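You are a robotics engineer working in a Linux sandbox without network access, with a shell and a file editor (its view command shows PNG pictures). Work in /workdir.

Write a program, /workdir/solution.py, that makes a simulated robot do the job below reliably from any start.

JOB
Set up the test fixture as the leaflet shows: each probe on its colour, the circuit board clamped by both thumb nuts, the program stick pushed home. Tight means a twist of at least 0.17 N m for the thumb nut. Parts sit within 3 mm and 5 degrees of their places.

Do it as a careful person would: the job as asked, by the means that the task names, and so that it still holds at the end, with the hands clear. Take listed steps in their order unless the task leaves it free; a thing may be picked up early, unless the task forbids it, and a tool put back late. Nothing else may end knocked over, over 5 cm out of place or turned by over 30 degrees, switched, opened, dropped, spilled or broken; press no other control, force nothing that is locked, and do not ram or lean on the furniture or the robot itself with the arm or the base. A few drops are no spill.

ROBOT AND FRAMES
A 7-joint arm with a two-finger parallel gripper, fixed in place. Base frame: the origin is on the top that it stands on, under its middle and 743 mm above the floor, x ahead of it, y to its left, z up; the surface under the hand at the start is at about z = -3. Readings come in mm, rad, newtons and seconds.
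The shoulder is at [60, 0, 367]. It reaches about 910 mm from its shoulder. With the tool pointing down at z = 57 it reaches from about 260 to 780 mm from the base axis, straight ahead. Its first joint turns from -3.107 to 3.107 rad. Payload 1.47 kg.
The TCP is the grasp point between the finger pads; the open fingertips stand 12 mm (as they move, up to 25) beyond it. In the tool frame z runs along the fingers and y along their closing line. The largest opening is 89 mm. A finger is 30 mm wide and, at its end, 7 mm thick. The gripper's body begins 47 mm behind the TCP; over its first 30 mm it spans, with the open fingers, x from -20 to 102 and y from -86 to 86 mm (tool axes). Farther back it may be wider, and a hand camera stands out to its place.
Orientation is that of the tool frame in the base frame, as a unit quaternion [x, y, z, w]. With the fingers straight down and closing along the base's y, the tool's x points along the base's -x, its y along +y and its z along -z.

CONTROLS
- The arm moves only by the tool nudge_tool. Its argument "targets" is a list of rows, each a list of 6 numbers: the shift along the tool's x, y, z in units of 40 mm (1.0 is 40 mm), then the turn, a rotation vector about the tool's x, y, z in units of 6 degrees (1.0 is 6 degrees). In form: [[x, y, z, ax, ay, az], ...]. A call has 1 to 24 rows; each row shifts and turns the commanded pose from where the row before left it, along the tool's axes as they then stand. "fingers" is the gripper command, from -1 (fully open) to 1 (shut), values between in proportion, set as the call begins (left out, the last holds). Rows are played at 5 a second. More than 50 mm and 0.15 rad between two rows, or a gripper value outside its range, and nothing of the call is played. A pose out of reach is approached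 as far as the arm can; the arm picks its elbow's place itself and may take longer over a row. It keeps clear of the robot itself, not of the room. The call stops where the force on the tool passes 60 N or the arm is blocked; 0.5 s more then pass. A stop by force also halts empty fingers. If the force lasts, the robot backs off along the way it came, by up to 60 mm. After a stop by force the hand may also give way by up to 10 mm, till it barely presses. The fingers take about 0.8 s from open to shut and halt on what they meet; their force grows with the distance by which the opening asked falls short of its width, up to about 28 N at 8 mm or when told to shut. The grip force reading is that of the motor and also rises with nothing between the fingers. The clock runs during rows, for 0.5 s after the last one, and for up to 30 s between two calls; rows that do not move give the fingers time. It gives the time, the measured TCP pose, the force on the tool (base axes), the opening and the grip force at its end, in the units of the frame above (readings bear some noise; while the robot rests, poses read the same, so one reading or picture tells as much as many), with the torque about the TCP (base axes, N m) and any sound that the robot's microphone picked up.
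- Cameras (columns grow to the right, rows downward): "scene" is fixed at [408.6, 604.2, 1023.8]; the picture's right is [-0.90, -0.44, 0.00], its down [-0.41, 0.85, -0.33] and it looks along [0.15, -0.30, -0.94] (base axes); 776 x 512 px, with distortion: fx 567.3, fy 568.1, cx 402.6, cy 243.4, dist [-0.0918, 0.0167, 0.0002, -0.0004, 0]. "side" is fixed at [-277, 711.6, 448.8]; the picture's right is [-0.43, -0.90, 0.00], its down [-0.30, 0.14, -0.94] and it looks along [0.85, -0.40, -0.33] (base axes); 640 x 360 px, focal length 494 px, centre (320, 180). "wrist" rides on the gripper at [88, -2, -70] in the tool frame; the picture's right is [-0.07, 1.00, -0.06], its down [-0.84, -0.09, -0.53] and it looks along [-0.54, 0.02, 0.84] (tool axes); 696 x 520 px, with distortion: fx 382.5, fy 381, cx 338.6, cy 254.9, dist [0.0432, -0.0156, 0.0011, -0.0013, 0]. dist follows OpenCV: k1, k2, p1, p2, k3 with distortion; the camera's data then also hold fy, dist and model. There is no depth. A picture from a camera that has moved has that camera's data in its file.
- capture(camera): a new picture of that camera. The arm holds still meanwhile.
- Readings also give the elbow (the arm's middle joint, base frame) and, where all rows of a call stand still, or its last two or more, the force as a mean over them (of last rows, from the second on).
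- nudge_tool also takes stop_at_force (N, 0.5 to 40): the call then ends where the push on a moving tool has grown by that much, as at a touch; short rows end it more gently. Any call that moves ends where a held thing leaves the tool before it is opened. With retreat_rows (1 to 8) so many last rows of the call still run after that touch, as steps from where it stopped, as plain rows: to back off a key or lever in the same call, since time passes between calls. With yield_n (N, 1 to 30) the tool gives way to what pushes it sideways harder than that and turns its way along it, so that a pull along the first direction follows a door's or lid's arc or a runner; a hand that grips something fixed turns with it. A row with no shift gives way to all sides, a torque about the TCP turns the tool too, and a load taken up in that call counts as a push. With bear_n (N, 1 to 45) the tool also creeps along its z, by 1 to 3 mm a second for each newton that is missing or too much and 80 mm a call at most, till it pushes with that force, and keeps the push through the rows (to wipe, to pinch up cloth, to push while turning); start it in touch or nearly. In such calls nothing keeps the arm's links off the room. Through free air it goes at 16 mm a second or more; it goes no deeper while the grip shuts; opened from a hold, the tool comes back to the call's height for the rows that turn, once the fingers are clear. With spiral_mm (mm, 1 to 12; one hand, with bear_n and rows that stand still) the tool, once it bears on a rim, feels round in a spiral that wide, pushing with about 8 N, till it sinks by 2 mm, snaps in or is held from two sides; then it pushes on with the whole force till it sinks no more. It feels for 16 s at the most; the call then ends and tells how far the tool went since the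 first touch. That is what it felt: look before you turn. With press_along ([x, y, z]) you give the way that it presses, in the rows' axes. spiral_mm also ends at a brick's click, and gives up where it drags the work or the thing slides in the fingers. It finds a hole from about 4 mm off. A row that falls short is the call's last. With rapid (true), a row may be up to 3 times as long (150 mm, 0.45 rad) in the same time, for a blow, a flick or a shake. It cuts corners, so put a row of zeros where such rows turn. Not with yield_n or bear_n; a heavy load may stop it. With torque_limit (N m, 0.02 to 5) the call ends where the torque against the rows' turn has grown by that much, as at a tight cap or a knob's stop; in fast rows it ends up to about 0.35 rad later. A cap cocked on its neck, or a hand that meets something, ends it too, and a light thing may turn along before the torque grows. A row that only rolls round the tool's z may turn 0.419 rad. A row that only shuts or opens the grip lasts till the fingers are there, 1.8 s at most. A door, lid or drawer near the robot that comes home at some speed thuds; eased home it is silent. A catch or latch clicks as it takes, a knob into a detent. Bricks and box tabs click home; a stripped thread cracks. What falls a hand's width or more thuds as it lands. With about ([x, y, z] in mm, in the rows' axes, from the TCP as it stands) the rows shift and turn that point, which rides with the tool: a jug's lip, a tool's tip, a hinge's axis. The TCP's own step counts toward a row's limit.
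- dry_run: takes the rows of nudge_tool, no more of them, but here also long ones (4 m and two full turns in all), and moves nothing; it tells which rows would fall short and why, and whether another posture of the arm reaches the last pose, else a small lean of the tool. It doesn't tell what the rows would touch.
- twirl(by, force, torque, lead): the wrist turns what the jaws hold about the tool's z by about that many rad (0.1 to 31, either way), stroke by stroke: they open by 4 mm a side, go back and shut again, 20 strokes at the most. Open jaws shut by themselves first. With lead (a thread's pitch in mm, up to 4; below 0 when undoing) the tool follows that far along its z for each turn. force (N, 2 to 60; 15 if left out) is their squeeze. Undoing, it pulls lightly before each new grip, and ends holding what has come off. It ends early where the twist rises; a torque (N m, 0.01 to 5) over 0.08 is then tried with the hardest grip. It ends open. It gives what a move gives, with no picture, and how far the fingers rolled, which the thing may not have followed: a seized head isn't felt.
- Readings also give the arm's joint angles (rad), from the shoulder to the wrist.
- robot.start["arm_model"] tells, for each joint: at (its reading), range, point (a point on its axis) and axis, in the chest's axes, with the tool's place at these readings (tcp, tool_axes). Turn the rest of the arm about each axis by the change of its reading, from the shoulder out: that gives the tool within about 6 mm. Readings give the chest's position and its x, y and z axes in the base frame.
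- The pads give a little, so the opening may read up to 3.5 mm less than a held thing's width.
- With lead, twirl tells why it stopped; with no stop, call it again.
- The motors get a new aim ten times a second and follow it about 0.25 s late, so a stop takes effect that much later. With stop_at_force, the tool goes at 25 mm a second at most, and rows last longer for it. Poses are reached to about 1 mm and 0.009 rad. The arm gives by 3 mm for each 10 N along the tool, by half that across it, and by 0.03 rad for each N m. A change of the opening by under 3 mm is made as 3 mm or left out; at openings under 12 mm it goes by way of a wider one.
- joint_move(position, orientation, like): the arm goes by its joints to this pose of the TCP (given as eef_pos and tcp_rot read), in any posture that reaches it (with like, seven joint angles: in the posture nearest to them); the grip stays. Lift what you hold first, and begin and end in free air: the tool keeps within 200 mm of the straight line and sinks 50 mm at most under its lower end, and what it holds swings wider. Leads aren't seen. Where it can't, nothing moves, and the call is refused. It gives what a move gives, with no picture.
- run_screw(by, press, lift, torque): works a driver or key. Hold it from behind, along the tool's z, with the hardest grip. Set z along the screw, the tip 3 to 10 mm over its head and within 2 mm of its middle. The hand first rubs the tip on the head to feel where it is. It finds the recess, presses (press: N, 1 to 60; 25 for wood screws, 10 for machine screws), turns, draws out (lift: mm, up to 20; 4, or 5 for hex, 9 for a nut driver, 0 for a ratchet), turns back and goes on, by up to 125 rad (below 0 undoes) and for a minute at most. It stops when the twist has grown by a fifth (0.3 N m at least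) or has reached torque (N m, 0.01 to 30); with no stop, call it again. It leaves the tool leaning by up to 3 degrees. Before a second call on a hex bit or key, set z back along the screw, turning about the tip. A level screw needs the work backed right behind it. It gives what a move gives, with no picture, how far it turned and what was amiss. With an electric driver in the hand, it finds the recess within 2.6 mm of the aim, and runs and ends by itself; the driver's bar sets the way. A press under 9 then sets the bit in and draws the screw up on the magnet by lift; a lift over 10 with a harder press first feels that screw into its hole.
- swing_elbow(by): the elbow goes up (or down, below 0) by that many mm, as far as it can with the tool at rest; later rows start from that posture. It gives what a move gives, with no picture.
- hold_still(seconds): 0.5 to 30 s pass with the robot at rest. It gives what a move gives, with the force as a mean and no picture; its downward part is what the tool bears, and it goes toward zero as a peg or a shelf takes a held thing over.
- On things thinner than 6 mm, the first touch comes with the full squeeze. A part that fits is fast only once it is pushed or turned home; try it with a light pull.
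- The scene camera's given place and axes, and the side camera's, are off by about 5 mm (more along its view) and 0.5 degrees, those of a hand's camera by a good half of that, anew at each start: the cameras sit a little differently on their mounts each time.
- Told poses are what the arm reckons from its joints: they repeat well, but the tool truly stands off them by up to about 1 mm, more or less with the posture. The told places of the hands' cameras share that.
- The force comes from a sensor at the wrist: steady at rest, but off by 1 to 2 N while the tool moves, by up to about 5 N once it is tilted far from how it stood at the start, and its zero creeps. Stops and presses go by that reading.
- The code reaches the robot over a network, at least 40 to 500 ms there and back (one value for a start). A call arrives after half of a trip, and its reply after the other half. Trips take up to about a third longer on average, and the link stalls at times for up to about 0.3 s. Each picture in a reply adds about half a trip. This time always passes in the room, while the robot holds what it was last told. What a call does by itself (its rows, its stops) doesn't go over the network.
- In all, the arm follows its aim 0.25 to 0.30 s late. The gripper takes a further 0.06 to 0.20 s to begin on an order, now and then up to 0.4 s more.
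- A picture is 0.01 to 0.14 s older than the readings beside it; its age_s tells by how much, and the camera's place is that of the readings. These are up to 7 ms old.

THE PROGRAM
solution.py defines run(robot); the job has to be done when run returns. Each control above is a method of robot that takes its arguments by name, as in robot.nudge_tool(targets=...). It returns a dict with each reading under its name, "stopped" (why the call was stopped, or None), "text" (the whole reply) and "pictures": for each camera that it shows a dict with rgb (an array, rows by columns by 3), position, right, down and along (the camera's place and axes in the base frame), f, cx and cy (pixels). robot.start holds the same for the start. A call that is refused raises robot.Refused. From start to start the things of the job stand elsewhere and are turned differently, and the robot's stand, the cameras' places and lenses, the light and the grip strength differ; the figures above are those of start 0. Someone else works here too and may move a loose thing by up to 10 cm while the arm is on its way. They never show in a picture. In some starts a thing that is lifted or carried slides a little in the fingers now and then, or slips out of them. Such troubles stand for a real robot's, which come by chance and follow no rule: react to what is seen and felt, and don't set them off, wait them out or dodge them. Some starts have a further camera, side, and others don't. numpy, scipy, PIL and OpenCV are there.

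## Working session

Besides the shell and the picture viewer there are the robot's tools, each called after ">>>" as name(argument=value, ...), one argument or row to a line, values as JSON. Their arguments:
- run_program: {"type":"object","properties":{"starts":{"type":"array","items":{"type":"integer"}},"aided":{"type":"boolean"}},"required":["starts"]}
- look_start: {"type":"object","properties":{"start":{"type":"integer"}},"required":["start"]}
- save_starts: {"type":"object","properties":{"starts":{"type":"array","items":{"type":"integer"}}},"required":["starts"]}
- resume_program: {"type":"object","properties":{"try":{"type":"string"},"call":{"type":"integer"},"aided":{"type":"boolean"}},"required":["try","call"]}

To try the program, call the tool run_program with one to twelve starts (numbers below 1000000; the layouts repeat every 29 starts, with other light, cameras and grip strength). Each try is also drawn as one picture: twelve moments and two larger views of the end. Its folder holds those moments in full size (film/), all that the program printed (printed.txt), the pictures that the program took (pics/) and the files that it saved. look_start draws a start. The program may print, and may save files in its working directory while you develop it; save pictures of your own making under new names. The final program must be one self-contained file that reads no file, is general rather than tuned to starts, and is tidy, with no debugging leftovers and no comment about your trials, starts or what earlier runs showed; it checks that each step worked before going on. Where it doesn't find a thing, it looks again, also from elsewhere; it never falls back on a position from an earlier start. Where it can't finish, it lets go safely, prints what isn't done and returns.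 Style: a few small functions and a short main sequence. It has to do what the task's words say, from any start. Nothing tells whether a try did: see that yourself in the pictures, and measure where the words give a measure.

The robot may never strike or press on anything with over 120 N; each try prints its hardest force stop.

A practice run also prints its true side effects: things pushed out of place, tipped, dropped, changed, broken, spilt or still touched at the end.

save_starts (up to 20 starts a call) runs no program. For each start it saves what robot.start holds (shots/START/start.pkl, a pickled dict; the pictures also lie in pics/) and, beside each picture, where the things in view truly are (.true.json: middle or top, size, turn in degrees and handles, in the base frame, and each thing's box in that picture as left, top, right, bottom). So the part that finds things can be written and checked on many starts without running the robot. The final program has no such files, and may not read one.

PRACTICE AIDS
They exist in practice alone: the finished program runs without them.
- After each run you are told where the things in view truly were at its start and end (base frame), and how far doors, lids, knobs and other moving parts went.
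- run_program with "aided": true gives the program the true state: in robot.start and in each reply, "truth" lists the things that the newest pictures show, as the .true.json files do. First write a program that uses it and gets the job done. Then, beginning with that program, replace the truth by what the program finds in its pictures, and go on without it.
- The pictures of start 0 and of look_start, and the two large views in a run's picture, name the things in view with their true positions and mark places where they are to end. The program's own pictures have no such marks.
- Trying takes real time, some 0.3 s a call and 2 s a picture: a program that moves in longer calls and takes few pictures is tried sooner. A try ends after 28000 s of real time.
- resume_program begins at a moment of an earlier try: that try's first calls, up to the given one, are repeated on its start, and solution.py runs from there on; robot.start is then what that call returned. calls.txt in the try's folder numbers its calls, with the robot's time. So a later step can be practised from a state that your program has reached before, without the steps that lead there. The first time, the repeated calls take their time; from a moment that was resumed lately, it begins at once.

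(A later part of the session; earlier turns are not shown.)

```bash
cd /workdir && cat src/60_work.py
```

```text
# ---------------------------------------------------------------- taking and putting

def sights(arm, terrain, tool, spot, size, ray=(0, -0.28)):
    """Two pictures with the hand turned as for its work: from off to one side, then from over it."""
    points, views = carried_points(arm), []
    aside = [aimed(arm, tool, spot, distance + 0.4 * size, way)
             for way in (ray, (0.45, 0), (-0.45, 0)) for distance in (135, 160, 190, 230)]
    for at in sorted(aside, key=lambda at: (np.isinf(strain(at)), terrain.depth(at, points, 8) > -8))[:6]:
        with suppress(Blocked):
            views.append(look_from(arm, terrain, at))
            break
    travel(arm, terrain, shifted(tool, 25 * UP))
    return views + [arm.look()]


def set_jaws(arm, terrain, width=OPEN):
    """Raises the empty hand until its fingers have room to move, and sets their opening."""
    clear = terrain.above(arm.aim, hand_points(*np.linspace(arm.width, width, 3).round()))
    if clear[2, 3] > arm.aim[2, 3] + 3:
        arm.go(clear, 6)
    if abs(arm.width - width) > 3:
        arm.open_to(width)


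def locate(kind, views, guess, others):
    """A part's exact pose near a guess, upright or flat if in doubt, and how well the pictures bear it out."""
    spin = 0 if kind.symmetry > 2 and abs(guess[2, 2]) > 0.9 else 3
    found = []
    for shift, lean in ((2, 0), (2, 4), (6, 12)):
        place, _ = search(kind.shape, views, guess, [shift, shift, shift / 2, lean, lean, spin * shift / 2],
                          others=others, rounds=4 + lean // 4)
        place, _ = fit(kind.shape, views, place, [2, 2, 1, lean / 2, lean / 2, spin], others=others)
        found.append((place, likeness(kind, views, place, others) - 0.025 * len(found)))
        if found[-1][1] > 0.45 and lean:
            break
    return max(found, key=lambda pair: pair[1] - 0.006 * min(abs((lean_of(pair[0]) + 45) % 90 - 45), 15))


def recognise(kind, views, guess, others):
    """The pose of a loose part near a guess, even if it lies end for end or propped up, or None."""
    guesses = ways_round(kind, guess)
    for _ in range(2):
        place, score = max((locate(kind, views, guess, others) for guess in guesses), key=lambda pair: pair[1])
        note("seen", untwist(inv(guess) @ place), score, likeness(kind, views[-1:], place, others))
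        if score > (0.28 if kind in PEGS else 0.38) and not clashes(kind, place, others):
            return place
        propped = [settled(kind, views, at, others, 3) for way in guesses for at in leanings(kind, way)]
        guesses = [max(propped, key=lambda at: likeness(kind, views, at, others))]
    return None


def look_closer(arm, bench, plan):
    """Brings a part's pose up to date from close by, with the hand turned to take it."""
    part, kind = plan.part, plan.part.kind
    centre, others, terrain = carry(part.place, kind.shape.body.centre), bench.bodies(part), bench.terrain()
    set_jaws(arm, terrain, plan.width + 30)
    views = sights(arm, terrain, part.place @ plan.grip, centre, max(kind.shape.body.size))
    place = recognise(kind, views, part.place, others)
    if place is None:
        bench.doubts.append((kind, centre))
        raise Lost(f"the {kind.name} is not where it was seen")
    if len(views[-1].outline(kind.shape, place, others)[0]) > 30 and likeness(kind, views[-1:], place, others) < 0.12:
        raise Lost(f"the {kind.name} has been moved")
    change, part.place = untwist(inv(part.place) @ place), place
    if norm(change[:3]) > 4 or norm(change[3:]) > 12:
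        raise Setback(f"the {kind.name} lies otherwise than planned for")


def take(arm, bench, plan):
    """Grips a part and lifts it clear, unless something heavy comes along."""
    look_closer(arm, bench, plan)
    part, tool = plan.part, plan.part.place @ plan.grip
    bench.shunned.append(tool)
    arm.open_to(plan.opening)
    arm.tare()
    approach(arm, tool)
    if abs(part.place[2, 2]) < 0.7 and not arm.press(arm.height - 3.5, 1.5):      # as deep a grip as the floor allows
        arm.go(shifted(arm.tool, 0.8 * UP))
    note("deeper", (arm.tool - tool)[:3, 3])
    arm.open_to(0)
    note("grip", arm.width, arm.force)
    held = twist(untwist(inv(arm.tool) @ tool) * [1, 0, 1, 0, 1, 0]) @ inv(plan.grip)
    gripped = -3.5 < arm.width - plan.width < 2
    if not gripped or arm.rise(16, 4, stop_at_force=20) or -arm.force[2] > (5.5 if part.kind in SLABS else 2.5):
        note("lift", arm.width, arm.force, arm.reply["stopped"])
        if arm.width > plan.width - 3.5:
            arm.go(tool, 2, stop_at_force=8)
        arm.open_to(plan.opening)
        raise Setback(f"the {part.kind.name} did not come up freely")
    note("weight", arm.force[2])
    bench.shunned.pop()
    bench.loose.remove(part)
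    arm.load, arm.held, arm.grip, bench.vacated = part.kind, held, arm.width, part.place


def check_hold(arm, view):
    """Finds how the held part sits now: its weight may have drawn it down or round in the fingers."""
    shape, expected, views = arm.load.shape, view.tool @ arm.held, [view.bare()]
    level = pose(heading=heading_of(view.tool))
    place, score = fit(shape, views, expected, [0.2, 0.2, 0.2, 0.2, 0.4, 0.2], level)
    slid, _ = search(shape, views, expected, [0, 0.2, 4, 0.2, 6, 0.2], level, rounds=6)
    slid, slid_score = fit(shape, views, slid, [0.2, 0.2, 1, 0.2, 3, 0.2], level)
    note("hold", (inv(view.tool) @ (place - expected))[:3, 3], untwist(inv(expected) @ place)[3:], score,
         (inv(view.tool) @ (slid - expected))[:3, 3], untwist(inv(expected) @ slid)[3:], slid_score)
    unlikely = 0.06 + 0.002 * (slid - expected)[2, 3] ** 2
    arm.held = inv(view.tool) @ (slid if slid_score > max(score + unlikely, 0.25) else place)


def lower(arm, tool, short=0.0):
    """Lowers the held part over its guides, to `short` over a pose, feeling for them if it is held up."""
    kind, floor = arm.load, tool[2, 3] + short
    approach(arm, shifted(tool, (max(kind.entry, short) + 2) * UP))
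    arm.tare()
    for _ in range(4):
        free = arm.press(floor - 6, 16) if kind is STICK else arm.press(max(arm.height - 7, floor), 8)
        note("press", (arm.tool - tool)[:3, 3], arm.force)
        if free and arm.height > floor + 0.5:
            arm.rise(floor - arm.height - 1.5 * (not short), 1.8, stop_at_force=8)
            note("down", (arm.tool - tool)[:3, 3], arm.force)
        arm.relax()
        if arm.height < floor + (8 if kind is STICK else 1.8):
            return
        if not free:
            arm.feel_round()
            note("spiral", (arm.tool - tool)[:3, 3])
    if arm.height > floor + min(kind.entry / 2, 6):
        raise Setback(f"the {kind.name} did not go in")


def let_go(arm):
    arm.load = None
    arm.open_to(arm.grip + GAPS[-1][0])


def put_aside(arm, bench, goal):
    """Sets the held part down on the mat or in a slot."""
    kind = arm.load
    travel(arm, bench.terrain(), goal @ inv(arm.held))
    check_hold(arm, arm.look())
    tool = goal @ inv(arm.held)
    if kind in PEGS + (STICK,) and lean_of(goal) < 10:
        lower(arm, tool)
    else:
        arm.go(shifted(tool, -1.5 * UP), 1.5, stop_at_force=4)
    let_go(arm)
    bench.loose.append(Part(kind, goal))


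def bring(arm, bench, goal):
    """Carries the held part over its place on the fixture and lowers it there."""
    kind, seat = arm.load, inv(bench.fixture) @ goal
    tool = goal @ inv(arm.held)
    beside = (0.5 * np.sign(tool[:3, 1] @ bench.fixture[:3, 1]), -0.1) if kind in SLABS else (0, -0.2)
    views = sights(arm, bench.terrain(), tool, carry(bench.fixture, [0, -15, 0]), 130, beside)
    check_hold(arm, views[-1])
    bench.track(views)
    tool = bench.fixture @ seat @ inv(arm.held)
    (cost,), (short,) = placings(tool[None], bench.terrain(), arm.grip, kind.drop)
    note("place", cost, short)
    if np.isinf(cost):
        raise Setback(f"the {kind.name} has shifted too far in the fingers")
    lower(arm, tool, short)


def inspect(arm, bench, part):
    """Draws the hand back from a part on the fixture and sees where the part now is."""
    terrain, tool, expected = bench.terrain(), arm.tool, part.place
    set_jaws(arm, terrain)
    views = sights(arm, terrain, tool, expected[:3, 3], max(part.kind.shape.body.size))
    part.place, score = locate(part.kind, views, expected, bench.bodies(part))
    note("inspect", untwist(inv(expected) @ part.place), score)
    if score < 0.25:
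        raise Lost(f"the {part.kind.name} is not in its place")
    if norm((part.place - expected)[:2, 3]) > 1:
        bench.track(views)
```

```bash
cd /workdir && cat src/65_steps.py; cat dev/hook.py; cat dev/mk.sh; cat tmp/t3.py
```

```text
# ---------------------------------------------------------------- nuts and stick

def start_thread(arm, bench, goal):
    """Sets the held nut on its stud, gives it a first turn and pulls lightly; returns its pose."""
    turn, lift = 150, THREAD_START - NUT_SEAT
    wound = pose(heading=turn / 2 - polar(goal @ inv(arm.held))[3])
    start = inv(bench.fixture) @ shifted(goal, lift * UP) @ wound
    bring(arm, bench, bench.fixture @ start)
    arm.press(arm.height - 4, 5)
    arm.go(arm.aim @ pose(heading=turn))
    arm.relax()
    height = arm.height
    arm.rise(3.5, 1)
    note("pull", arm.height - height, arm.force)
    if arm.force[2] > -2.5:
        raise Setback("the thumb nut has not caught its thread")
    arm.relax()
    bench.fixture = shifted(bench.fixture, (arm.tool @ arm.held - bench.fixture @ start)[:3, 3] * [1, 1, 0])
    return shifted(bench.fixture @ start, -PITCH * turn / 360 * UP)


def turn_nut(arm, bench, seat, gap, angle):
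    """Turns the nut that stands `gap` over its seat by up to `angle` rad; returns as Arm.twirl does."""
    nut, terrain = shifted(bench.fixture @ seat, gap * UP), bench.terrain()
    tool = hand(nut[:3, 3] + grips(NUT)[0].tool[2, 3] * UP, azimuth(nut[:3, 3]))
    set_jaws(arm, terrain, NUT.width + 16)
    travel(arm, terrain, shifted(tool, 25 * UP))
    views = [arm.look()]
    seen, _ = search(NUT.shape, views, nut, [4, 4, 0, 0, 0, 0], rounds=5)
    seen, score = fit(NUT.shape, views, seen, [1, 1, 0, 0, 0, 0])
    note("nut", (seen - nut)[:3, 3], score)
    if score < 0.25:
        raise Lost("the thumb nut is not on its stud")
    tool = shifted(tool, (seen - nut)[:3, 3])
    approach(arm, shifted(tool, 15 * UP))
    approach(arm, tool)
    outcome = arm.twirl(angle)
    arm.rise(25, 8)
    with suppress(Blocked):
        travel(arm, terrain, shifted(tool, 25 * UP))
    return outcome


def run_down(arm, bench, seat, nut):
    """Screws a nut down to the bridge but no further, since one nut alone would tip it."""
    for _ in range(6):
        if (gap := (nut.place - bench.fixture @ seat)[2, 3]) > 0.35:
            rolled, _ = turn_nut(arm, bench, seat, gap, (gap - 0.2) / PITCH * 2 * np.pi)
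            nut.place = shifted(nut.place, -PITCH * rolled / (2 * np.pi) * UP)


def tighten(arm, bench, _):
    """Tightens the nuts in turn, until one is tight and the other then gives no more."""
    other_tight = False
    for stud in STUDS[::-1] * 4:
        rolled, tight = turn_nut(arm, bench, pose([*stud, NUT_SEAT]), 0, 6)
        if tight and other_tight and rolled < 0.3:
            return True
        other_tight = tight
    raise Setback("the thumb nuts did not come tight")


def push_home(arm, bench, seat):
    """Presses on the stick's end with the shut fingertips, until it snaps in."""
    spot = (bench.fixture @ seat)[:3, 3] + (STICK.shape.body.high + fingertip(0)) * UP
    terrain = bench.terrain()
    tools = np.array([hand(spot + 13 * UP, heading) for heading in range(0, 360, 15)])
    tool = tools[terrain.cost(tools, hand_points(0)).argmin()]
    set_jaws(arm, terrain, 0)
    travel(arm, terrain, tool)
    approach(arm, tool)
    force = 15 if arm.snapped else 45
    arm.tare()
    arm.press(spot[2] - 4, force)
    note("home", arm.tool[:3, 3] - spot, arm.force)
    arm.relax()


# ---------------------------------------------------------------- the steps

def fetch(arm, bench, step):
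    """Moves a part to the step's seat, or first moves one to where that becomes possible."""
    plan = choose(arm, bench, step.kind, bench.fixture @ step.seat)
    note("==", plan.part.kind.name, plan.cost, plan.final, arm.reply["clock"])
    take(arm, bench, plan)
    if not plan.final:
        put_aside(arm, bench, plan.goal)
    elif step.kind is NUT:
        bench.loose.append(Part(NUT, start_thread(arm, bench, plan.goal)))
        let_go(arm)
    else:
        bring(arm, bench, plan.goal)
        part = Part(step.kind, arm.tool @ arm.held if step.kind is STICK else bench.fixture @ step.seat)
        bench.loose.append(part)
        let_go(arm)
        inspect(arm, bench, part)


def on_guides(bench, step):
    """The part that is in line with the step's seat and how high it stands over it, or None and infinity."""
    for part in bench.loose:
        for place in inv(bench.fixture @ step.seat) @ part.place @ part.kind.turns if part.kind is step.kind else ():
            error = untwist(place)
            if norm(error[:2]) < 2.5 and norm(error[3:]) < (4 if part.kind in SLABS else 12):
                return part, error[2]
    return None, np.inf


def mount(arm, bench, step):
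    """Takes a step further, from whatever state it is in; True once its part is seated."""
    part, gap = on_guides(bench, step)
    if part and (step.kind is NUT or step.kind is STICK and (gap > 2 or not arm.snapped)):
        if step.kind is NUT:
            run_down(arm, bench, step.seat, part)
        else:
            push_home(arm, bench, step.seat)
        part.place = bench.fixture @ step.seat
        inspect(arm, bench, part)
        part, gap = on_guides(bench, step)
    elif gap > 2:
        fetch(arm, bench, step)
    if gap <= 2:
        bench.loose.remove(part)
        bench.mounted.append(step)
    return gap <= 2


def secure_pegs(arm, bench, _):
    """Puts a peg that hangs on the rack's edge into a hole, before it falls; True once there is none."""
    half = PEG_RACK.shape.body.size[:2] / 2
    hanging = [part for shape, rack in bench.furniture for part in bench.loose
               if shape is PEG_RACK.shape and part.kind in PEGS and lean_of(part.place) < 30
               and 0 < (abs(carry(inv(rack) @ part.place, 3 * UP)[:2]) - half).max() < 5.6]
    for part in hanging:
        slots = free_slots(bench, part.kind)[::-1]      # the holder first, so that the rack is not jogged
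        if len(hanging) == 1:
            slots.sort(key=lambda slot: norm((slot - part.place)[:3, 3]))
        for slot in slots:
            if plan := best_plan(arm, bench, [part], [slot]):
                note("==", "secure", part.kind.name, plan.cost)
                take(arm, bench, plan)
                put_aside(arm, bench, plan.goal)
                return False
    return True


def free_hand(arm, bench):
    """Puts down what the hand holds: in a clear place (True) or, failing that, gently where it is (False)."""
    with suppress(Setback):
        if arm.load:
            put_aside(arm, bench, parking(arm, bench))
        return True
    with suppress(Setback):
        if arm.load:
            arm.rise(-arm.height, 3, stop_at_force=4)
            let_go(arm)
    return False


def look_anew(arm, bench, step):
    """Surveys the bench again, for the fixture and for every part that is not yet mounted."""
    set_jaws(arm, bench.terrain())
    arm.rise(60)
    views = survey(arm, bench) + survey(arm, bench)
    try:
        bench.track(views)
    except Lost:
        found = find_fixture(arm)
        bench.fixture = shifted(found, (bench.fixture - found)[2, 3] * UP)
        bench.track(views)
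    bench.update(views, step)


def persist(arm, bench, attempt, step=None):
    """Repeats an attempt until it is done, freeing the hand and looking anew after setbacks."""
    unsure = 0
    for _ in range(14):
        try:
            if unsure >= 3:
                look_anew(arm, bench, step)
                unsure = 0
            if attempt(arm, bench, step):
                return True
        except Setback as setback:
            print(f"Setback: {setback}")
            note("!!", setback)
            unsure += 1 if free_hand(arm, bench) and not isinstance(setback, Lost) else 3
    return False


def leaflet_order(ring_kinds):
    """The job as a list of a name, an attempt and its step."""
    steps = [Step(kind, pose([*ring, 0])) for kind in (RED, YELLOW, BLUE)
             for ring, ring_kind in zip(RINGS, ring_kinds) if ring_kind is kind]
    steps += [Step(PIN, pose([*hole, 0])) for hole in PIN_HOLES] + [Step(SLEEVE, pose([*stud, 0])) for stud in STUDS]
    steps += [Step(PLATE, pose(14 * UP)), Step(BOARD, pose(19 * UP)), Step(BRIDGE, pose(20.6 * UP))]
    steps += [Step(NUT, pose([*stud, NUT_SEAT])) for stud in STUDS]
    return ([(f"fit a {step.kind.name}", mount, step) for step in steps]
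            + [("tighten the thumb nuts", tighten, None),
               ("push the program stick home", mount, Step(STICK, pose([*SOCKET, 0], 90)))])


def run(robot):
    arm = Arm(robot)
    for _ in range(3):
        with suppress(Setback):
            bench, ring_kinds = explore(arm)
            break
    else:
        print("Nothing is done: the fixture was not found.")
        return
    persist(arm, bench, secure_pegs)
    todo = leaflet_order(ring_kinds)
    while todo and persist(arm, bench, *todo[0][1:]):
        todo.pop(0)
    set_jaws(arm, bench.terrain())
    arm.rise(150)
    print("Not done: " + ", ".join(name for name, _, _ in todo) if todo else "The fixture is set up.")

# ---- development hooks
import pickle as _pk, time as _tm
np.set_printoptions(precision=2,suppress=True,linewidth=200)
_LOG=[]
_vi=View.__init__
def _vinit(self,picture,correction=np.eye(4),mount=None,width=0.0,white=(1,1,1)):
    _vi(self,picture,correction,mount,width,white); self.n=len(_LOG)
    import sys; f=sys._getframe(1); names=[]
    while f and len(names)<4: names.append(f.f_code.co_name); f=f.f_back
    _LOG.append(dict(pic=picture,correction=correction,mount=mount,width=width,white=white,tag='<'.join(n for n in names[1:] if n[0] not in '<_')))
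View.__init__=_vinit
_run=run
def run(robot):
    t=_tm.time(); c=_tm.process_time()
    class Tap:
        def __getattr__(s,k): return getattr(robot,k)
        def capture(s,**k):
            o=robot.capture(**k); o['pictures'][k['camera']]['truth']=o.get('truth'); return o
    try: _run(Tap())
    finally:
        _pk.dump(_LOG,open('shots.pkl','wb')); _pk.dump(_S,open('states.pkl','wb')); print('real',round(_tm.time()-t),'cpu',round(_tm.process_time()-c),'MB',__import__('resource').getrusage(0).ru_maxrss//1024)
_OUT=open('log.txt','w')
def note(*a):
    f=lambda x: '%.2f'%x if isinstance(x,(float,np.floating)) else '('+' '.join('%g'%(round(float(v),1)+0) for v in x)+')' if isinstance(x,np.ndarray) else str(x)
    print(('\n[%d]'%len(_LOG) if a[0] in ('==','!!') else ' |'),*map(f,a),file=_OUT,flush=True,end='')
_KN={k.name:k for k in [*KIT,PEG_RACK,HOLDER]}
def _state(arm,b):
    return dict(F=b.fixture,frame=b.chart.frame,loose=[(p.kind.name,p.place) for p in b.loose],mounted=[(k.name,s) for k,s in b.mounted],furn=[p for _,p in b.furniture],leaf=b.leaflets,
        arm={k:getattr(arm,k) for k in ('aim','held','correction','white','mounts','mount')},load=arm.load and arm.load.name,clock=arm.reply['clock'],chain=arm.chain.__dict__)
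def _restore(robot,d):
    b=Bench(d['frame'],1); b.fixture=d['F']; b.loose=[Part(_KN[n],p) for n,p in d['loose']]; b.mounted=[(_KN[n],p) for n,p in d['mounted']]
    b.furniture=list(zip([MAT_SLAB,RESTS,PEG_RACK.shape,HOLDER.shape],d['furn'] if 'clutter' not in d else [d['frame']@pose([0,-63,0])]*2+d['furn'][1:])); b.leaflets=d['leaf']
    arm=Arm.__new__(Arm); arm.robot=robot; arm.zero=np.zeros(3); arm.chain=Chain.__new__(Chain); arm.chain.__dict__=d['chain']; arm.__dict__.update(d['arm']); arm.load=_KN.get(d['load'])
    u=np.array([9,9,1.1,9,1.7,9,9]); arm.chain.limits=np.clip(arm.chain.limits,-u,u); arm.grip=0; arm.snapped=False
    if robot: arm.read(robot.start)
    return arm,b
_S=[]
_persist=persist
def persist(arm,bench,*a):
    _S.append(_state(arm,bench)); return _persist(arm,bench,*a)
cd /workdir; cat src/[1-6]*.py $@ dev/hook.py > solution.py; python -m py_compile solution.py && python dev/names.py
exec(open('/workdir/dev/st.py').read())
def note(*a): print(*a)
arm,b=state('021_start11',10); V=load('021_start11')
p=[p for p in b.loose if p.kind is SLEEVE][0]
for j in (74,76,78): recognise(SLEEVE,V[j:j+2],p.place,b.bodies(p))
for r in ('021_start11','021_start12','021_start13','021_start14','021_start15','021_start16','019_start1','019_start2','019_start6','019_start10'):
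    arm,b=state(r,0); V=load(r); vs=[V[i] for i in range(20) if 'overlook' in V.L[i]['tag']]
    m=Survey(b.chart,vs,[]).mat(); print(r,untwist(inv(b.furniture[0][1])@m))
```

```bash
cd /workdir && cat src/50_bench.py src/55_find.py src/58_choose.py
```

```text
# ---------------------------------------------------------------- finding the bench

def tinted(rgb, colour):
    hue, saturation, _ = cv2.split(cv2.cvtColor(rgb.astype(np.float32), cv2.COLOR_RGB2HSV))
    return (abs(wrap(hue - colour[0])) <= colour[1]) & (saturation >= colour[2]) & (saturation <= colour[3])


def colour_cast(view):
    """The tint that a camera gives to the grey things in its picture."""
    greys = view.smooth[tinted(view.smooth, (0, 180, 0, 0.3)) & (abs(view.smooth[..., 1] - 130) < 70)]
    return np.median(greys / greys[:, 1:2], axis=0) if len(greys) else np.ones(3)


def mat_centre(view):
    """The middle of the largest strongly green patch that a fixed camera sees, or None."""
    green = tinted(view.smooth / colour_cast(view), (160, 30, 0.35, 1))
    labels, count = ndimage.label(ndimage.binary_opening(green & (view.smooth[..., 1] > 25)))
    if not count:
        return None
    pixels = np.argwhere(labels == 1 + np.bincount(labels.ravel())[1:].argmax())[:, ::-1]
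    middle = cv2.minAreaRect(view.ground(pixels, 0)[:, :2].astype(np.float32))[0]
    return np.r_[middle, 0] if len(pixels) > 2000 and 250 < norm(middle) < 800 else None


def spot_fixture(view):
    """The fixture's rough pose in a picture from high above, and its agreement."""
    middle = view.ground(view.centre[None], 30)[0]
    chart = Chart(pose(middle), (-380, -380), (380, 380), 2.0)
    top = FIXTURE.points[:, 2] == 0
    score, turn = chart.match(chart.edges([view], 0), FIXTURE.points[top], FIXTURE.tangents[top], range(0, 360, 3))
    cell = np.unravel_index(score.argmax(), score.shape)
    guesses = [pose(middle + [*chart.cells[cell], 0], turn[cell] + half) for half in (0, 180)]
    found = [search(FIXTURE, [view], guess, [2, 2, 5, 0, 0, 1.5])[0] for guess in guesses]
    return max((fit(FIXTURE, [view], at, [3, 3, 8, 0, 0, 2]) for at in found), key=lambda pair: pair[1])


def aimed(arm, tool, spot, distance, ray=(0, -0.12)):
    """The tool's pose moved, without turning, to where the camera sees a spot along a given ray."""
    return shifted(tool, spot - carry(tool @ arm.camera, distance * unit(np.r_[ray, 1])))


def look_from(arm, terrain, tool):
    """A picture from a pose, or from as near to it as the arm goes with ease."""
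    travel(arm, terrain, eased(arm, terrain.above(tool, carried_points(arm)))[0])
    return arm.look()


def find_fixture(arm):
    """Looks down from high over the mat, or else from places round it, until the fixture shows."""
    arm.rise(max(430 - arm.tool[2, 3], 0), 40)
    centre = mat_centre(View(arm.robot.capture(camera="scene")["pictures"]["scene"]))
    around = azimuth(arm.tool[:3, 3] if centre is None else centre)
    for turn, radius in [(0, 400), (-20, 400), (20, 400), (0, 520), (-45, 400), (45, 400), (-70, 400), (70, 400)]:
        above = hand(carry(pose(SHOULDER, around + turn), [radius, 0, 25]), around + turn, 25)
        joints = arm.chain.solve(above)
        if joints is not None:
            arm.joint_move(above, joints)
        view = arm.look()
        place, score = spot_fixture(view)
        if score > 0.4:
            arm.white = colour_cast(view)
            return place
    raise Setback("the fixture was not found")


def circle_fixture(arm, bench):
    """Pictures of the fixture from many sides, each with it in another part of the frame."""
    outward = azimuth(bench.fixture[:3, 3])
    front = np.sign(wrap(heading_of(bench.fixture) - 90 - outward))
    terrain, views = bench.terrain(), []
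    for turn, tilt, distance, x, y in [(-30, 15, 240, 0, -20), (0, -8, 220, 0, -80), (0, 0, 180, 0, 10),
                                       (45, 25, 190, 0, -20), (90, -8, 210, -70, -20), (90, -8, 210, 70, -20),
                                       (135, 5, 200, 0, -20)]:
        spot = carry(bench.fixture, [x, y, 0])
        with suppress(Blocked):
            views.append(look_from(arm, terrain, aimed(arm, hand(spot, outward + front * turn, tilt), spot, distance)))
    return views


def calibrate(views, fixture):
    """The fixture's exact pose, and how the wrist camera sits off its told place."""
    spread, marks, singles = np.array([5, 5, 5, 0, 0, 2, 3, 3, 5, 0.4, 0.4, 0.4]), FIXTURE.points[::9], []
    for view in views:
        if (sample(view.open_area, view.project(carry(fixture, marks))) > 0).mean() > 0.7:
            place, _ = search(FIXTURE, [view], fixture, [4, 4, 4, 0, 0, 0.7])
            singles.append((view, *fit(FIXTURE, [view], place, [3, 3, 3, 0.5, 0.5, 1])))
    singles = [(view, place) for view, place, score in singles if score > 0.4]
    if len(singles) < 4:
        raise Setback("the fixture showed in too few pictures")

    def place_in(trial, view):
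        return view.eye @ inv(view.told @ twist(trial[6:])) @ fixture @ twist(trial[:6])

    def misfit(scaled):
        return np.concatenate([scaled] + [
            (view.project(carry(place_in(scaled * spread, view), marks)) - view.project(carry(place, marks))).ravel()
            for view, place in singles])

    rough = least_squares(misfit, np.zeros(12), loss="soft_l1").x * spread
    exact = rough + refine(FIXTURE, [view for view, _ in singles],
                           lambda trial, view: place_in(rough + trial, view), spread)
    return fixture @ twist(exact[:6]), twist(exact[6:])


def overlook(arm, terrain, spot, distance, turns=(0, -30, 30, -60, 60)):
    """A picture from as nearly straight over a spot as the arm finds easy."""
    choices = np.array(list(itertools.product(turns, range(-5, 50, 5), (0, 40, 80, 120))))
    inward = unit((SHOULDER - spot) * [1, 1, 0]) * distance / 280
    tools = np.array([aimed(arm, hand(spot, azimuth(spot) + turn, tilt), spot + back * inward, distance)
                      for turn, tilt, back in choices])
    aside = norm((tools @ arm.camera)[:, :2, 3] - spot[:2], axis=1)
    costs = terrain.cost(tools, carried_points(arm)) + (aside / 60) ** 2 + abs(choices) @ [1 / 60, 0, 1 / 100]
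    for tool in tools[costs.argsort()[:20]]:
        with suppress(Blocked):
            return look_from(arm, terrain, tool)
    return arm.look()


def survey(arm, bench):
    """Pictures of the whole bench, each time from other places."""
    terrain, side = bench.terrain(), np.sign(carry(inv(bench.chart.frame), SHOULDER)[0])
    shift = [(0, 0, 0), (40, -45, 0), (-40, 35, 0)][bench.surveys % 3]
    spots = [(-90, 40), (-260, 20), (-260, -150), (-80, -180), (90, -180), (260, -160), (260, 20), (90, 40)]
    bench.surveys += 1
    return [overlook(arm, terrain, carry(bench.chart.frame, np.add((side * x, y, MAT), shift)), 280) for x, y in spots]


def ring_colours(views, fixture):
    """For each ring on the fixture, the kind of probe that has its colour."""
    kinds, shares = [RED, YELLOW, BLUE] * 2, []
    for ring in RINGS:
        pixels = [view.project(carry(fixture, rim(circle(6.8, *ring), 0)[0])) for view in views]
        shown = np.vstack([sample(view.smooth, at)[sample(view.open_area, at) > 0] for view, at in zip(views, pixels)])
        shares.append([tinted(shown[None], kind.colour).mean() for kind in kinds])
    return [kinds[index] for index in linear_sum_assignment(shares, maximize=True)[1]]


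def explore(arm):
    """Finds the fixture, calibrates the wrist camera on it, finds the parts and reads the rings' colours."""
    bench = Bench(find_fixture(arm))
    around, over = circle_fixture(arm, bench), survey(arm, bench)
    fixture, arm.correction = calibrate(around + over, bench.fixture)
    for view in around + over:
        view.eye = view.told @ arm.correction
    bench = Bench(fixture, surveys=1)
    bench.update(over)
    return bench, ring_colours(around, fixture)


# ---------------------------------------------------------------- finding the parts

def likeness(kind, views, place, others):
    """How well the colour and the edges on all sides bear out a part at a pose, up to 1."""
    body = kind.shape.body
    inner = carry(place, body.centre + 0.8 * (body.skin(min(body.size[:2]) / 6) - body.centre))
    votes, found, counts = [], np.zeros(6), np.zeros(6)
    for view in views:
        pixels = view.project(inner)
        votes += list(tinted(sample(view.smooth, pixels[None]), kind.colour)[0, sample(view.open_area, pixels) > 0])
        points, normals = view.outline(kind.shape, place, others)
        if len(points):
            around = (points - body.centre) / body.size @ place[:3, :3].T
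            sides = (np.degrees(np.arctan2(around[:, 1], around[:, 0])) // 60).astype(int) % 6
            strengths = (sample(view.field, view.project(carry(place, points))) * doubled(normals)).sum(1)
            found, counts = found + np.bincount(sides, strengths, 6), counts + np.bincount(sides, None, 6)
    edges = np.sqrt(np.maximum(found, 0) * counts).sum() ** 2 / max(counts.sum(), 40) ** 2
    return edges * min(1, sum(votes) / (0.3 * len(votes) + 1))


def contrast(kind, views, place):
    """How much more of a part's colour shows inside its outline than just outside, up to 1."""
    inside, outside = [], []
    for view in views:
        corners = [view.project(carry(place, solid.corners)) for solid in kind.shape.solids]
        low, high = (np.clip(pick(np.vstack(corners), 0) + pad, 0, view.size).astype(int)
                     for pick, pad in ((np.min, -8), (np.max, 8)))
        if (high > low).all():
            window = np.s_[low[1]:high[1], low[0]:high[0]]
            mask, shown = np.ones_like(view.open_area[window]), view.open_area[window] > 0
            for points in corners:
                cv2.fillConvexPoly(mask, cv2.convexHull(np.rint(points - low).astype(np.int32)), 0)
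            away, coloured = cv2.distanceTransform(mask, cv2.DIST_L2, 3), tinted(view.smooth[window], kind.colour)
            inside += coloured[shown & (away == 0)].tolist()
            outside += coloured[shown & (away > 2) & (away < 7)].tolist()
    return max(np.mean(inside) - np.mean(outside), 0) if inside and outside else 0


def clashes(kind, place, others):
    """Whether a part at this pose would have its middle in another body."""
    centre = carry(place, kind.shape.body.centre)
    half = np.ptp(carry(place, kind.shape.body.corners)[:, 2]) / 2 * UP
    return any(solid.hides(carry(inv(at), [centre - 0.5 * half]), carry(inv(at), centre + 1.2 * half))[0]
               for shape, at in others for solid in shape.solids)


def distinct(kind, found):
    """Scored poses, best first, without those that lie on or over a better one."""
    found = sorted(found, key=lambda pair: -pair[0])
    centres = [carry(place, kind.shape.body.centre) * [1, 1, 0.3] for _, place in found]
    return [pair for rank, pair in enumerate(found)
            if all(norm(centres[rank] - better) > 0.95 * kind.width for better in centres[:rank])]


def resting(kind, turn):
    """The pose of a part that is turned this way and rests on a floor at the origin."""
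    return shifted(turn, -np.r_[carry(turn, kind.shape.body.centre)[:2], carry(turn, kind.shape.corners)[:, 2].min()])


def ways_round(kind, place):
    """A pose and, for a small part that lies on its side, also the same end for end."""
    unsure = kind not in SLABS and not kind.reversible and lean_of(place) > 45
    return [place] + [place @ pose(2 * kind.shape.body.centre, roll=180)] * bool(unsure)


def leanings(kind, place):
    """Poses like one that lies flat, but propped up by something on any side."""
    middle = pose(carry(place, kind.shape.body.centre), heading_of(place @ pose(heading=90 * (abs(place[2, 0]) > 0.7))))
    steps = np.array([-1, 0, 1]) * (10 if kind in SLABS else 22)
    places = [middle @ pose(tilt=tilt, roll=roll) @ inv(middle) @ place for tilt in steps for roll in steps]
    bottoms = [carry(at, kind.shape.corners)[:, 2].min() for at in [place] + places]
    return [shifted(at, 0.5 * (bottoms[0] - bottom) * UP) for at, bottom in zip(places, bottoms[1:])]


def settled(kind, views, guess, others, play=1):
    """The pose near a guess that fits the pictures best; with more play it may also tip."""
    sag = 1.0 * (lean_of(guess) > 45 or play > 1)
    spread = [play, play, sag * play, 2 * play - 2, 2 * play - 2, 2 * play + 1]
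    place, _ = search(kind.shape, views, guess, spread, others=others, rounds=1 + play, tries=200)
    return fit(kind.shape, views, place, [2, 2, sag, 2 * sag, 2 * sag, 3], others=others)[0]


def lies(kind):
    """The floors on which a part may rest, most usual first, each with the part's poses over it."""
    if not kind.handles:
        return [(MAT, [pose()])]
    turns = {PLATE: [pose()], BOARD: [pose()], BRIDGE: [pose(), pose(roll=90)],
             STICK: [pose(tilt=90), pose(roll=90), pose(), pose(roll=180)]}
    poses = [resting(kind, turn) for turn in turns.get(kind, [pose(), pose(tilt=90)])]
    sunk = [pose()] * bool(kind.shape.corners[:, 2].min() < 0)
    usual = (MAT, [pose(12 * UP)]) if kind in (PLATE, BOARD) else (RACK, sunk)
    upper = [(20, poses), (NUT_SEAT, poses)] * (kind in (BOARD, BRIDGE, NUT, STICK))
    return [usual, (MAT, poses), (TABLE, poses), (RACK, poses), (0, poses + sunk)] + upper


class Survey:
    """Several views of the bench, laid over one another to find what stands on it."""

    def __init__(self, chart, views, doubts):
        self.chart, self.views, self.doubts, self.levels = chart, views, doubts, {}

    def edges(self, height):
        height = 2 * round(height / 2)
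        if height not in self.levels:
            self.levels[height] = self.chart.edges(self.views, height)
        return self.levels[height]

    def share(self, colour, height):
        """For each cell, the share of the views that show this colour there."""
        layers = [self.chart.layer(view, tinted(view.smooth, colour).astype(np.uint8), height) for view in self.views]
        return sum(shown * valid for shown, valid in layers) / np.maximum(sum(valid for _, valid in layers), 1)

    def guesses(self, kind, lie, floor, allowed, count):
        """Poses at which a part's outline from above best matches the edges."""
        points, tangents = kind.shape.edges(carry(inv(lie), 300 * UP))
        points, tangents = carry(lie, points), tangents @ lie[:3, :3].T
        level = floor + np.percentile(points[:, 2], 60)
        headings = [0] if kind.symmetry > 2 and lean_of(lie) < 1 else np.arange(0, 360, 150 / abs(points[:, :2]).max())
        score, turn = self.chart.match(self.edges(level), points, tangents, headings)
        colour = cv2.blur(self.share(kind.colour, level), (int(0.8 * kind.width),) * 2)
        score = score * np.minimum(1, colour / 0.3) * allowed
        peaks = np.argwhere((score == ndimage.maximum_filter(score, 13)) & (score > 0.13))
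        for row, column in sorted(peaks, key=lambda cell: -score[tuple(cell)])[:count]:
            yield self.chart.frame @ pose([*self.chart.cells[row, column], floor], turn[row, column]) @ lie

    def nearest(self, place):
        """The views that show a place best."""
        def rank(view):
            pixel = view.project(place[None, :3, 3])
            return sample(view.open_area, pixel)[0] == 0, norm(pixel - view.centre)

        return sorted(self.views, key=rank)[:4]

    def merit(self, kind, place, others):
        """How sure it is that a part has this pose."""
        views, centre = self.nearest(place), carry(place, kind.shape.body.centre)
        doubt = sum(other is kind and norm(at - centre) < 8 for other, at in self.doubts)
        return (likeness(kind, views, place, others) + 0.2 * contrast(kind, views, place)) * 0.75 ** doubt

    def scored(self, kind, guesses, others, play=1):
        """The best pose near each guess with its merit, unless something else is there."""
        for guess in [way for guess in guesses for way in ways_round(kind, guess)]:
            place = settled(kind, self.nearest(guess), guess, others, play)
            if not clashes(kind, place, others):
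                yield self.merit(kind, place, others) - 0.04 * (play - 1), place

    def find(self, kind, count, floors, others, hints=()):
        """The poses of up to `count` parts of a kind, apart from the things already known."""
        found = distinct(kind, [(score, place) for place in hints if (score := self.merit(kind, place, others)) > 0.4])
        for floor, poses in lies(kind):
            if sum(score > 0.48 for score, _ in found) >= count:
                break
            allowed = ndimage.maximum_filter(abs(floors - floor) < 2.5, 60 if kind in (PLATE, BOARD) else 20)
            guesses = [guess for lie in poses
                       for guess in self.guesses(kind, lie, floor, allowed & np.isfinite(floors), count + 4)]
            found = distinct(kind, [*found, *self.scored(kind, guesses, others)])
        guesses = [guess for score, place in found[:count] if score < 0.48 and kind.handles
                   for guess in leanings(kind, place)]
        found = distinct(kind, [*found, *self.scored(kind, guesses, others, play=3)])
        self.last = found
        return [place for score, place in found[:count] if score > 0.24]

    def mat(self):
        """The pose of the mat, from its green patch."""
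        green = ndimage.binary_opening(self.share(MAT_GREEN, MAT) > 0.5, iterations=5).astype(np.uint8)
        patch = max(cv2.findContours(green, cv2.RETR_EXTERNAL, cv2.CHAIN_APPROX_SIMPLE)[0], key=cv2.contourArea)
        middle, _, angle = cv2.minAreaRect(patch)
        place = self.chart.frame @ pose([*(self.chart.low + middle), 0], (angle + 45) % 90 - 45)
        place, _ = search(MAT_SLAB, self.views, place, [4, 4, 0, 0, 0, 0.5])
        return fit(MAT_SLAB, self.views, place, [2, 2, 0, 0, 0, 0.5])[0]

    def leaflet(self):
        """The pose of the leaflet's foot, the first long edge behind the mat, or None."""
        points = np.c_[np.arange(-205, 206, 3), np.zeros((137, 2))]
        score, turn = self.chart.match(self.edges(TABLE), points, unit(points * 0 + [1, 0, 0]), np.arange(-20, 20, 0.4))
        score[self.chart.cells[..., 1] < 104] = 0
        row = np.argmax(score.max(1) > 0.75 * score.max())
        cell = np.unravel_index(score[:row + 8].argmax(), score.shape)
        return self.chart.frame @ pose([*self.chart.cells[cell], TABLE], turn[cell]) if score.max() > 0.2 else None


@dataclass(eq=False)
class Part:
    kind: Kind
    place: np.ndarray


Step = namedtuple("Step", "kind seat")      # the seat is a pose in the fixture's frame
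KIT = {PLATE: 1, BOARD: 1, BRIDGE: 1, STICK: 1, NUT: 2, RED: 2, YELLOW: 2, BLUE: 2, SLEEVE: 2, PIN: 2}


class Bench:
    """What stands where: the fixture, the parts on it and off it, and the things round them."""

    def __init__(self, fixture, surveys=0):
        self.fixture, self.chart = fixture, Chart(fixture, (-430, -270), (430, 210))
        self.loose, self.mounted, self.furniture = [], [], []
        self.leaflets = [fixture @ pose([x, 105, TABLE]) for x in (-220, 220)]
        self.surveys, self.vacated = surveys, None      # the latter is where the held part came from
        self.doubts, self.shunned = [], []      # where parts were sought in vain, and tool poses that failed

    def parts(self, *without):
        return ([(kind.shape, self.fixture @ seat) for kind, seat in self.mounted]
                + [(part.kind.shape, part.place) for part in self.loose if part not in without])

    def bodies(self, *without):
        """The shapes and poses of all that may hide a part."""
        return self.furniture + [(FIXTURE, self.fixture)] + self.parts(*without)

    def terrain(self, *without):
        around = [(STAND, np.eye(4))] + [(LEAFLET, place) for place in self.leaflets]
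        return Terrain(self.chart.frame, self.bodies(*without) + around, self.shunned)

    def track(self, views):
        """Brings the fixture's pose up to date, since it is not fastened down."""
        place, score = self.fixture, 0
        for shift, tries in ((1.5, 700), (5, 2000), (14, 6000), (1.5, 700)):
            if score < 0.55:
                others = [(kind.shape, place @ seat) for kind, seat in self.mounted]
                found, _ = search(FIXTURE, views, place, [shift, shift, 0, 0, 0, shift / 3],
                                  others=others, rounds=6, tries=tries)
                found, agreed = fit(FIXTURE, views, found, [2, 2, 0.5, 0, 0, 1], others=others)
                if agreed > score + 0.03:
                    place, score = found, agreed
        note("fixture", untwist(inv(self.fixture) @ place)[[0, 1, 2, 5]], score)
        if score < (0.25 if norm(place - self.fixture) < 1 else 0.35):
            raise Lost("the fixture is not where it was")
        self.fixture = place

    def update(self, views, step=None):
        """Finds everything that is not yet mounted anew, also on the guides of the step in hand."""
        survey = Survey(self.chart, views, self.doubts)
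        mat = survey.mat()
        before = self.furniture + [(part.kind.shape, part.place) for part in self.loose]
        self.loose, self.furniture = [], [(MAT_SLAB, mat), (RESTS, mat)]
        if len(self.leaflets) > 1 and (leaflet := survey.leaflet()) is not None:
            self.leaflets = [leaflet]
        for kind in (PEG_RACK, HOLDER):
            floors, hints = self.chart.heights(self.bodies()), [place for shape, place in before if shape is kind.shape]
            self.furniture += [(kind.shape, place) for place in survey.find(kind, 1, floors, self.bodies(), hints)]
        behind = self.chart.heights([(LEAFLET, place) for place in self.leaflets]) > TABLE
        floors = np.where(ndimage.maximum_filter(behind, 7), np.inf, self.chart.heights(self.bodies()))
        for kind, count in KIT.items():
            count -= sum(kind is other for other, _ in self.mounted)
            hints = [shifted(self.fixture @ step.seat, gap * UP) for gap in np.arange(0, max(kind.entry, 10))
                     if step and step.kind is kind] + [place for shape, place in before if shape is kind.shape]
            if count:
                self.loose += [Part(kind, place) for place in survey.find(kind, count, floors, self.bodies(), hints)]


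# ---------------------------------------------------------------- choosing the next move

def clearings(bench, *without):
    """The middles of the roomiest free patches of the mat within easy reach."""
    chart = bench.chart
    room = ndimage.distance_transform_edt(abs(chart.heights(bench.bodies(*without)) - MAT) < 2)
    reach = norm(chart.cells - carry(inv(chart.frame), SHOULDER)[:2], axis=2)
    merit = np.minimum(room, 35 + room / 4) - np.maximum(abs(reach - 440) - 70, 0) / 5
    for _ in range(3):
        cell = chart.cells[np.unravel_index(merit.argmax(), merit.shape)]
        merit[norm(chart.cells - cell, axis=2) < 70] = -np.inf
        yield carry(chart.frame, [*cell, MAT])


def free_slots(bench, kind):
    """The poses of a part in each free hole of the rack and the holder, if it fits there."""
    slots = {HOLDER.shape: [pose(13 * UP, 90)] * (kind is STICK or kind in PEGS),
             PEG_RACK.shape: [pose([*hole, RACK - MAT]) for hole in RACK_HOLES if kind in PEGS]}
    places = [place @ slot for shape, place in bench.furniture for slot in slots.get(shape, [])]
    return [place for place in places if all(norm((place - part.place)[:3, 3]) > 18 for part in bench.loose)]


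def resting_places(bench, part):
    """Poses in which a part can be left for a while."""
    kind = part.kind
    stands = bool(kind.shape.corners[:, 2].min() == 0)
    turns = [pose(heading=heading) for heading in range(0, 360 // kind.symmetry, 30)] * stands
    if not stands or (kind.reversible and abs(part.place[2, 2]) < 0.7):
        turns += [pose(heading=heading, tilt=90) for heading in range(0, 360 // (1 + kind.reversible), 30)]
    places = [shifted(resting(kind, turn), spot) for spot in clearings(bench, part) for turn in turns]
    skin = np.vstack([solid.skin(5) for solid in kind.shape.solids])
    depths = bench.terrain(part).depth(np.array(places), skin, 5)
    return [place for place, depth in zip(places, depths) if depth < 1] + free_slots(bench, kind)[:3]


def parking(arm, bench):
    """The best place at which to leave the held part, as it sits in the fingers."""
    kind, terrain = arm.load, bench.terrain()
    for places in ([bench.vacated] * (kind not in PEGS), resting_places(bench, Part(kind, pose(tilt=90)))):
        tools = np.reshape([place @ kind.turns for place in places], (-1, 4, 4)) @ inv(arm.held)
        tools = tools[workable(tools)]
        costs = placings(tools, terrain, arm.grip, 5)[0] if len(tools) else []
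        for index in np.argsort(costs)[:30]:
            if np.isfinite(costs[index]) and arm.chain.solve(tools[index]) is not None:
                return tools[index] @ arm.held
    raise Blocked(f"there is no room to put the {kind.name} down")


def detour(arm, bench, part, goal):
    """A plan that puts a part where it is easier to take to its goal, with the cost of both moves, or None."""
    terrain = bench.terrain(part)
    onward = [(min([plan.cost for plan in plans(Part(part.kind, place), [goal], terrain, part.kind is NUT)] + [np.inf]),
               place) for place in resting_places(bench, part)]
    options = [replace(plan, cost=plan.cost + cost + 2, final=False)
               for cost, place in sorted(onward, key=lambda pair: pair[0])[:8]
               if np.isfinite(cost) and (plan := best_plan(arm, bench, [part], [place]))]
    return min(options, key=lambda plan: plan.cost, default=None)


def clearing_away(arm, bench, part, goal):
    """A plan that moves a neighbour out of a part's way, or None."""
    def distance(other):
        return norm(carry(other.place, other.kind.shape.body.skin(10)) - part.place[:3, 3], axis=1).min()

    for other in sorted((other for other in bench.loose if other is not part), key=distance)[:2]:
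        freed = best_plan(arm, bench, [part], [goal], without=[other])
        if freed and (plan := best_plan(arm, bench, [other], resting_places(bench, other))):
            return replace(plan, cost=plan.cost + freed.cost + 8, final=False)
    return None


def choose(arm, bench, kind, goal):
    """The best next move toward having a part of this kind at the goal."""
    parts = [part for part in bench.loose if part.kind is kind]
    options = [best_plan(arm, bench, parts, [goal], kind is NUT)]
    for planner, bearable in ((detour, 11 + 4 * (kind is STICK)), (clearing_away, 20)):
        if not any(plan and plan.cost < bearable for plan in options):
            options += [planner(arm, bench, part, goal) for part in parts]
    if not any(options):
        raise Lost(f"no {kind.name} was found that the hand can take")
    return min(filter(None, options), key=lambda plan: plan.cost)
```

```bash
cd /workdir && cat dev/st.py dev/lg.py dev/sub.py; ls; ls -d */02[0-4]* 2>/dev/null | head -40
```

```text
exec(open('/workdir/dev/env.py').read())
_h=open('/workdir/dev/hook.py').read(); exec(_h[_h.index('_KN='):_h.index('_S=[]')])
def state(run,i=-1):
    d=pickle.load(open(f'/workdir/runs/{run}/states.pkl','rb'))[i]; arm,b=_restore(None,d); arm.tool=arm.aim; arm.width=OPEN; arm.joints=arm.chain.solve(arm.aim); return arm,b
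import sys,re,glob
# brief log: only steps with something unusual
for r in [d for a in sys.argv[1:] for d in sorted(glob.glob(f'/workdir/runs/{a}'))]:
    print('##',r.split('/')[-1]); seen={}
    L=open(f'{r}/log.txt').read().split('\n')
    for i,l in enumerate(L):
        P=l.split(' | '); keep=[]
        for p in P[1:]:
            v=[float(x) for x in re.findall(r'-?\d+\.?\d*',p)]; w=p.split()[0]; odd=True
            if w in('seen','inspect'): odd=max(map(abs,v[:3]))>2 or max(map(abs,v[3:6]))>8 or v[6]<.40
            elif w=='grip': odd=max(map(abs,v[1:4]))>5
            elif w=='hold': odd=v[13]>v[6]+.06 or v[13]<.3; p='hold %.2f>%.2f'%(v[6],v[13])+str(v[7:13]).replace(',','')
            elif w=='fixture': odd=max(map(abs,v[:4]))>1.5 or v[4]<.45
            elif w=='place': odd='inf' in p or v[0]>8
            elif w in('press','down'): odd=v[5]>9
            elif w=='weight': odd=v[0]<-3.5
            elif w=='nut': odd=max(map(abs,v[:2]))>3 or v[3]<.35
            elif w=='home': odd=max(map(abs,v[:3]))>2
            elif w=='pull': odd=v[3]>-5
            elif w=='refused': odd=False
            elif w=='swung': odd='refused' not in p
            elif w=='deeper': odd=False
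            elif w=='twirl': odd=v[0] not in (19.2,14.38); p='tw'+p.split()[1]+('T' if 'twist at the wrist' in p else ' '.join(p.split()[2:]))
            if odd: keep.append(p)
        if keep or '!!' in l or (i+1<len(L) and '!!' in L[i+1]):
            k=re.sub(r'[-\d.]+','',' '.join([P[0]]+keep)); seen[k]=seen.get(k,0)+1
            if seen[k]<3: print(' | '.join([P[0]]+keep)[:400])
def sub(p,*pairs):
    s=open(p).read()
    for a,b in zip(pairs[::2],pairs[1::2]):
        assert a in s,(p,a)
        s=s.replace(a,b)
    open(p,'w').write(s)
def cut(p,a,b,new):
    s=open(p).read(); i=s.index(a); j=s.index(b,i) if b else len(s)
    open(p,'w').write(s[:i]+new+s[j:])
__pycache__
dev
pics
runs
shots
solution.py
src
start0
tmp
runs/020_start10
runs/020_start11
runs/020_start12
runs/020_start13
runs/020_start2
runs/020_start6
runs/021_start11
runs/021_start12
runs/021_start13
runs/021_start14
runs/021_start15
runs/021_start16
runs/022_start17
runs/022_start18
runs/022_start19
runs/022_start23
runs/022_start25
runs/022_start27
runs/022_start28
runs/022_start49
runs/023_start27
runs/024_start27
```

```bash
cd /workdir && cat dev/env.py; cat dev/trk.py; grep -n "stick" runs/022_start27/log.txt | cut -c1-400 | head; grep -n "stick" runs/020_start2/log.txt | cut -c1-300
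```

```text
import glob,pickle,sys,time
for f in sorted(glob.glob('/workdir/src/*.py')): exec(compile(open(f).read(),f,'exec'))
np.set_printoptions(precision=2,suppress=True,linewidth=200)
def load(run,last=True):
    run=glob.glob(f'/workdir/runs/{run}')[0]
    L=pickle.load(open(run+'/shots.pkl','rb'))
    class Lazy:
        def __len__(s): return len(L)
        def __getitem__(s,i):
            if isinstance(i,slice): return [s[k] for k in range(len(L))[i]]
            d=L[i]; W=[x for x in L if x['mount'] is not None][-1]
            v=View(d['pic'],W['correction'] if d['mount'] is not None else np.eye(4),W['mount'] if d['mount'] is not None else None,d['width'],W.get('white',(1,1,1))); v.tag=d['tag']; v.n=i; v.log=d; return v
    z=Lazy(); z.L=L; z.dir=run
    if 'white' not in L[-1]: [x for x in L if x['mount'] is not None][-1]['white']=colour_cast(z[2])
    return z
def draw(view,items,k=1,box=None,gamma=1):
    im=view.rgb
    x0,y0=0,0
    if box is not None:
        c=view.project(items[0][1][:3,3]) if np.isscalar(box) else None
        x0,y0,x1,y1=(int(np.clip(c[0]-box,0,696-2*box)),int(np.clip(c[1]-box,0,520-2*box)),0,0) if c is not None else box
        if c is not None: x1,y1=x0+2*box,y0+2*box
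        im=im[y0:y1,x0:x1]
    im=cv2.resize((255*(im/255)**gamma).astype(np.uint8),None,fx=k,fy=k,interpolation=cv2.INTER_CUBIC)
    for sh,T in items:
        p,n=view.outline(sh,T)
        if len(p):
            for q in (view.project(carry(T,p))-[x0,y0]+.5)*k-.5: cv2.circle(im,(int(round(q[0])),int(round(q[1]))),1 if k>1.5 else 0,(255,0,255),-1)
    return im
def tile(ims,w=1400,out='/workdir/tmp/a.png',labels=None):
    ims=[np.ascontiguousarray(i) for i in ims]
    if labels:
        for i,l in zip(ims,labels): cv2.putText(i,str(l),(3,13),0,.42,(0,0,0),3); cv2.putText(i,str(l),(3,13),0,.42,(255,255,0))
    c=min(len(ims),max(1,w//ims[0].shape[1]))
    while len(ims)%c: ims.append(0*ims[0])
    cv2.imwrite(out,np.vstack([np.hstack(ims[i:i+c]) for i in range(0,len(ims),c)])[...,::-1])
def note(*a): pass
exec(open('/workdir/dev/env.py').read())
z=load(sys.argv[1]); name=sys.argv[2]; a,b=(int(x) for x in sys.argv[3:5]) if len(sys.argv)>3 else (0,len(z)); last=None
for i in range(a,min(b,len(z))):
    T=z.L[i]['pic'].get('truth')
    if not T or z.L[i]['mount'] is None: continue
    cur=[(*map(int,t['centre']),t['tilt']) for t in T if name in t['name']]
    if last is None or len(cur)!=len(last) or (cur and abs(np.array(cur)-last).max()>1): print(i,'<'.join(z.L[i]['tag'].split('<')[:2]),z[i].tool[:3,3].round().astype(int),*cur); last=cur
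22:[152] == program stick 28.48 False 1386.80 | seen (0.4 0.3 33.9 179.8 0 0) 0.59 0.64
23:[154] !! the program stick lies otherwise than planned for
24:[154] == program stick 14.49 True 1416.20 | seen (-0.3 0.2 33.6 -179.8 0 0) 0.74 0.77
25:[156] !! the program stick lies otherwise than planned for
26:[156] == program stick 29.40 False 1443.10 | seen (0.9 0.1 -0.3 0.2 0 0) 0.58 0.57 | deeper (0 0.5 -2.5) | grip 20.00 (-0.3 -0.3 0) | weight -0.10 | hold (0.1 0.1 0) (0.1 0 0) 0.54 (0.3 0.1 0.2) (0.3 1.6 0) 0.56
27:[159] == program stick 10.95 True 1495.20 | seen (0 -0.4 0 -0.1 0 0) 0.61 0.67 | deeper (0.2 0.5 -1.6) | grip 20.00 (0.4 0.2 1.1) | weight -0.26 | hold (-0.3 0.3 -0.2) (0 0.5 0) 0.55 (-0.1 0.4 -0.6) (0.3 2.4 0.1) 0.59 | fixture (0.2 -0.1 0.6 -0.2) 0.52 | place 0.47 0.00 | heard snap | press (0.1 -0.3 0.3) (-0.3 0.2 12.5) | inspect (0.1 0.4 0.4 0 0 -0.9) 0.57
3:[21] == program stick 14.25 True 140.80 | seen (1.5 0.2 34.5 -179.5 0 0) 0.64 0.20
4:[23] !! the program stick lies otherwise than planned for
5:[23] == program stick 11.66 True 150.30 | seen (-3 -0.1 33.1 179.2 0 0) 0.53 0.55
6:[25] !! the program stick lies otherwise than planned for
7:[25] == program stick 20.65 False 168.40 | seen (2 -0.4 -1.2 0.3 0 0) 0.66 0.64 | deeper (0 0.4 -3.5) | grip 20.50 (0.1 0.1 0.2) | weight 0.00 | hold (-0.2 -0.2 -0.1) (0 0.2 0) 0.55 (0 -0.3 -0.3) (-0.2 1.6 -0.3) 0.56
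8:[28] == program stick 11.74 True 222.70 | seen (1.3 0 1.6 -0.1 0 0) 0.57 0.52 | deeper (0 -0.1 -3.2) | grip 20.10 (0.1 0 0.3) | weight -0.16 | hold (-0.1 -0.3 -0.1) (0.1 -0.3 0) 0.58 (-2.4 -0.4 1) (0 -3.8 -0.2) 0.52 | fixture (-0.4 -1.2 -0.1 -0.2) 0.69 | place 3.61 0.00 | press (0 1 5.1) (-1.8 3.6
```

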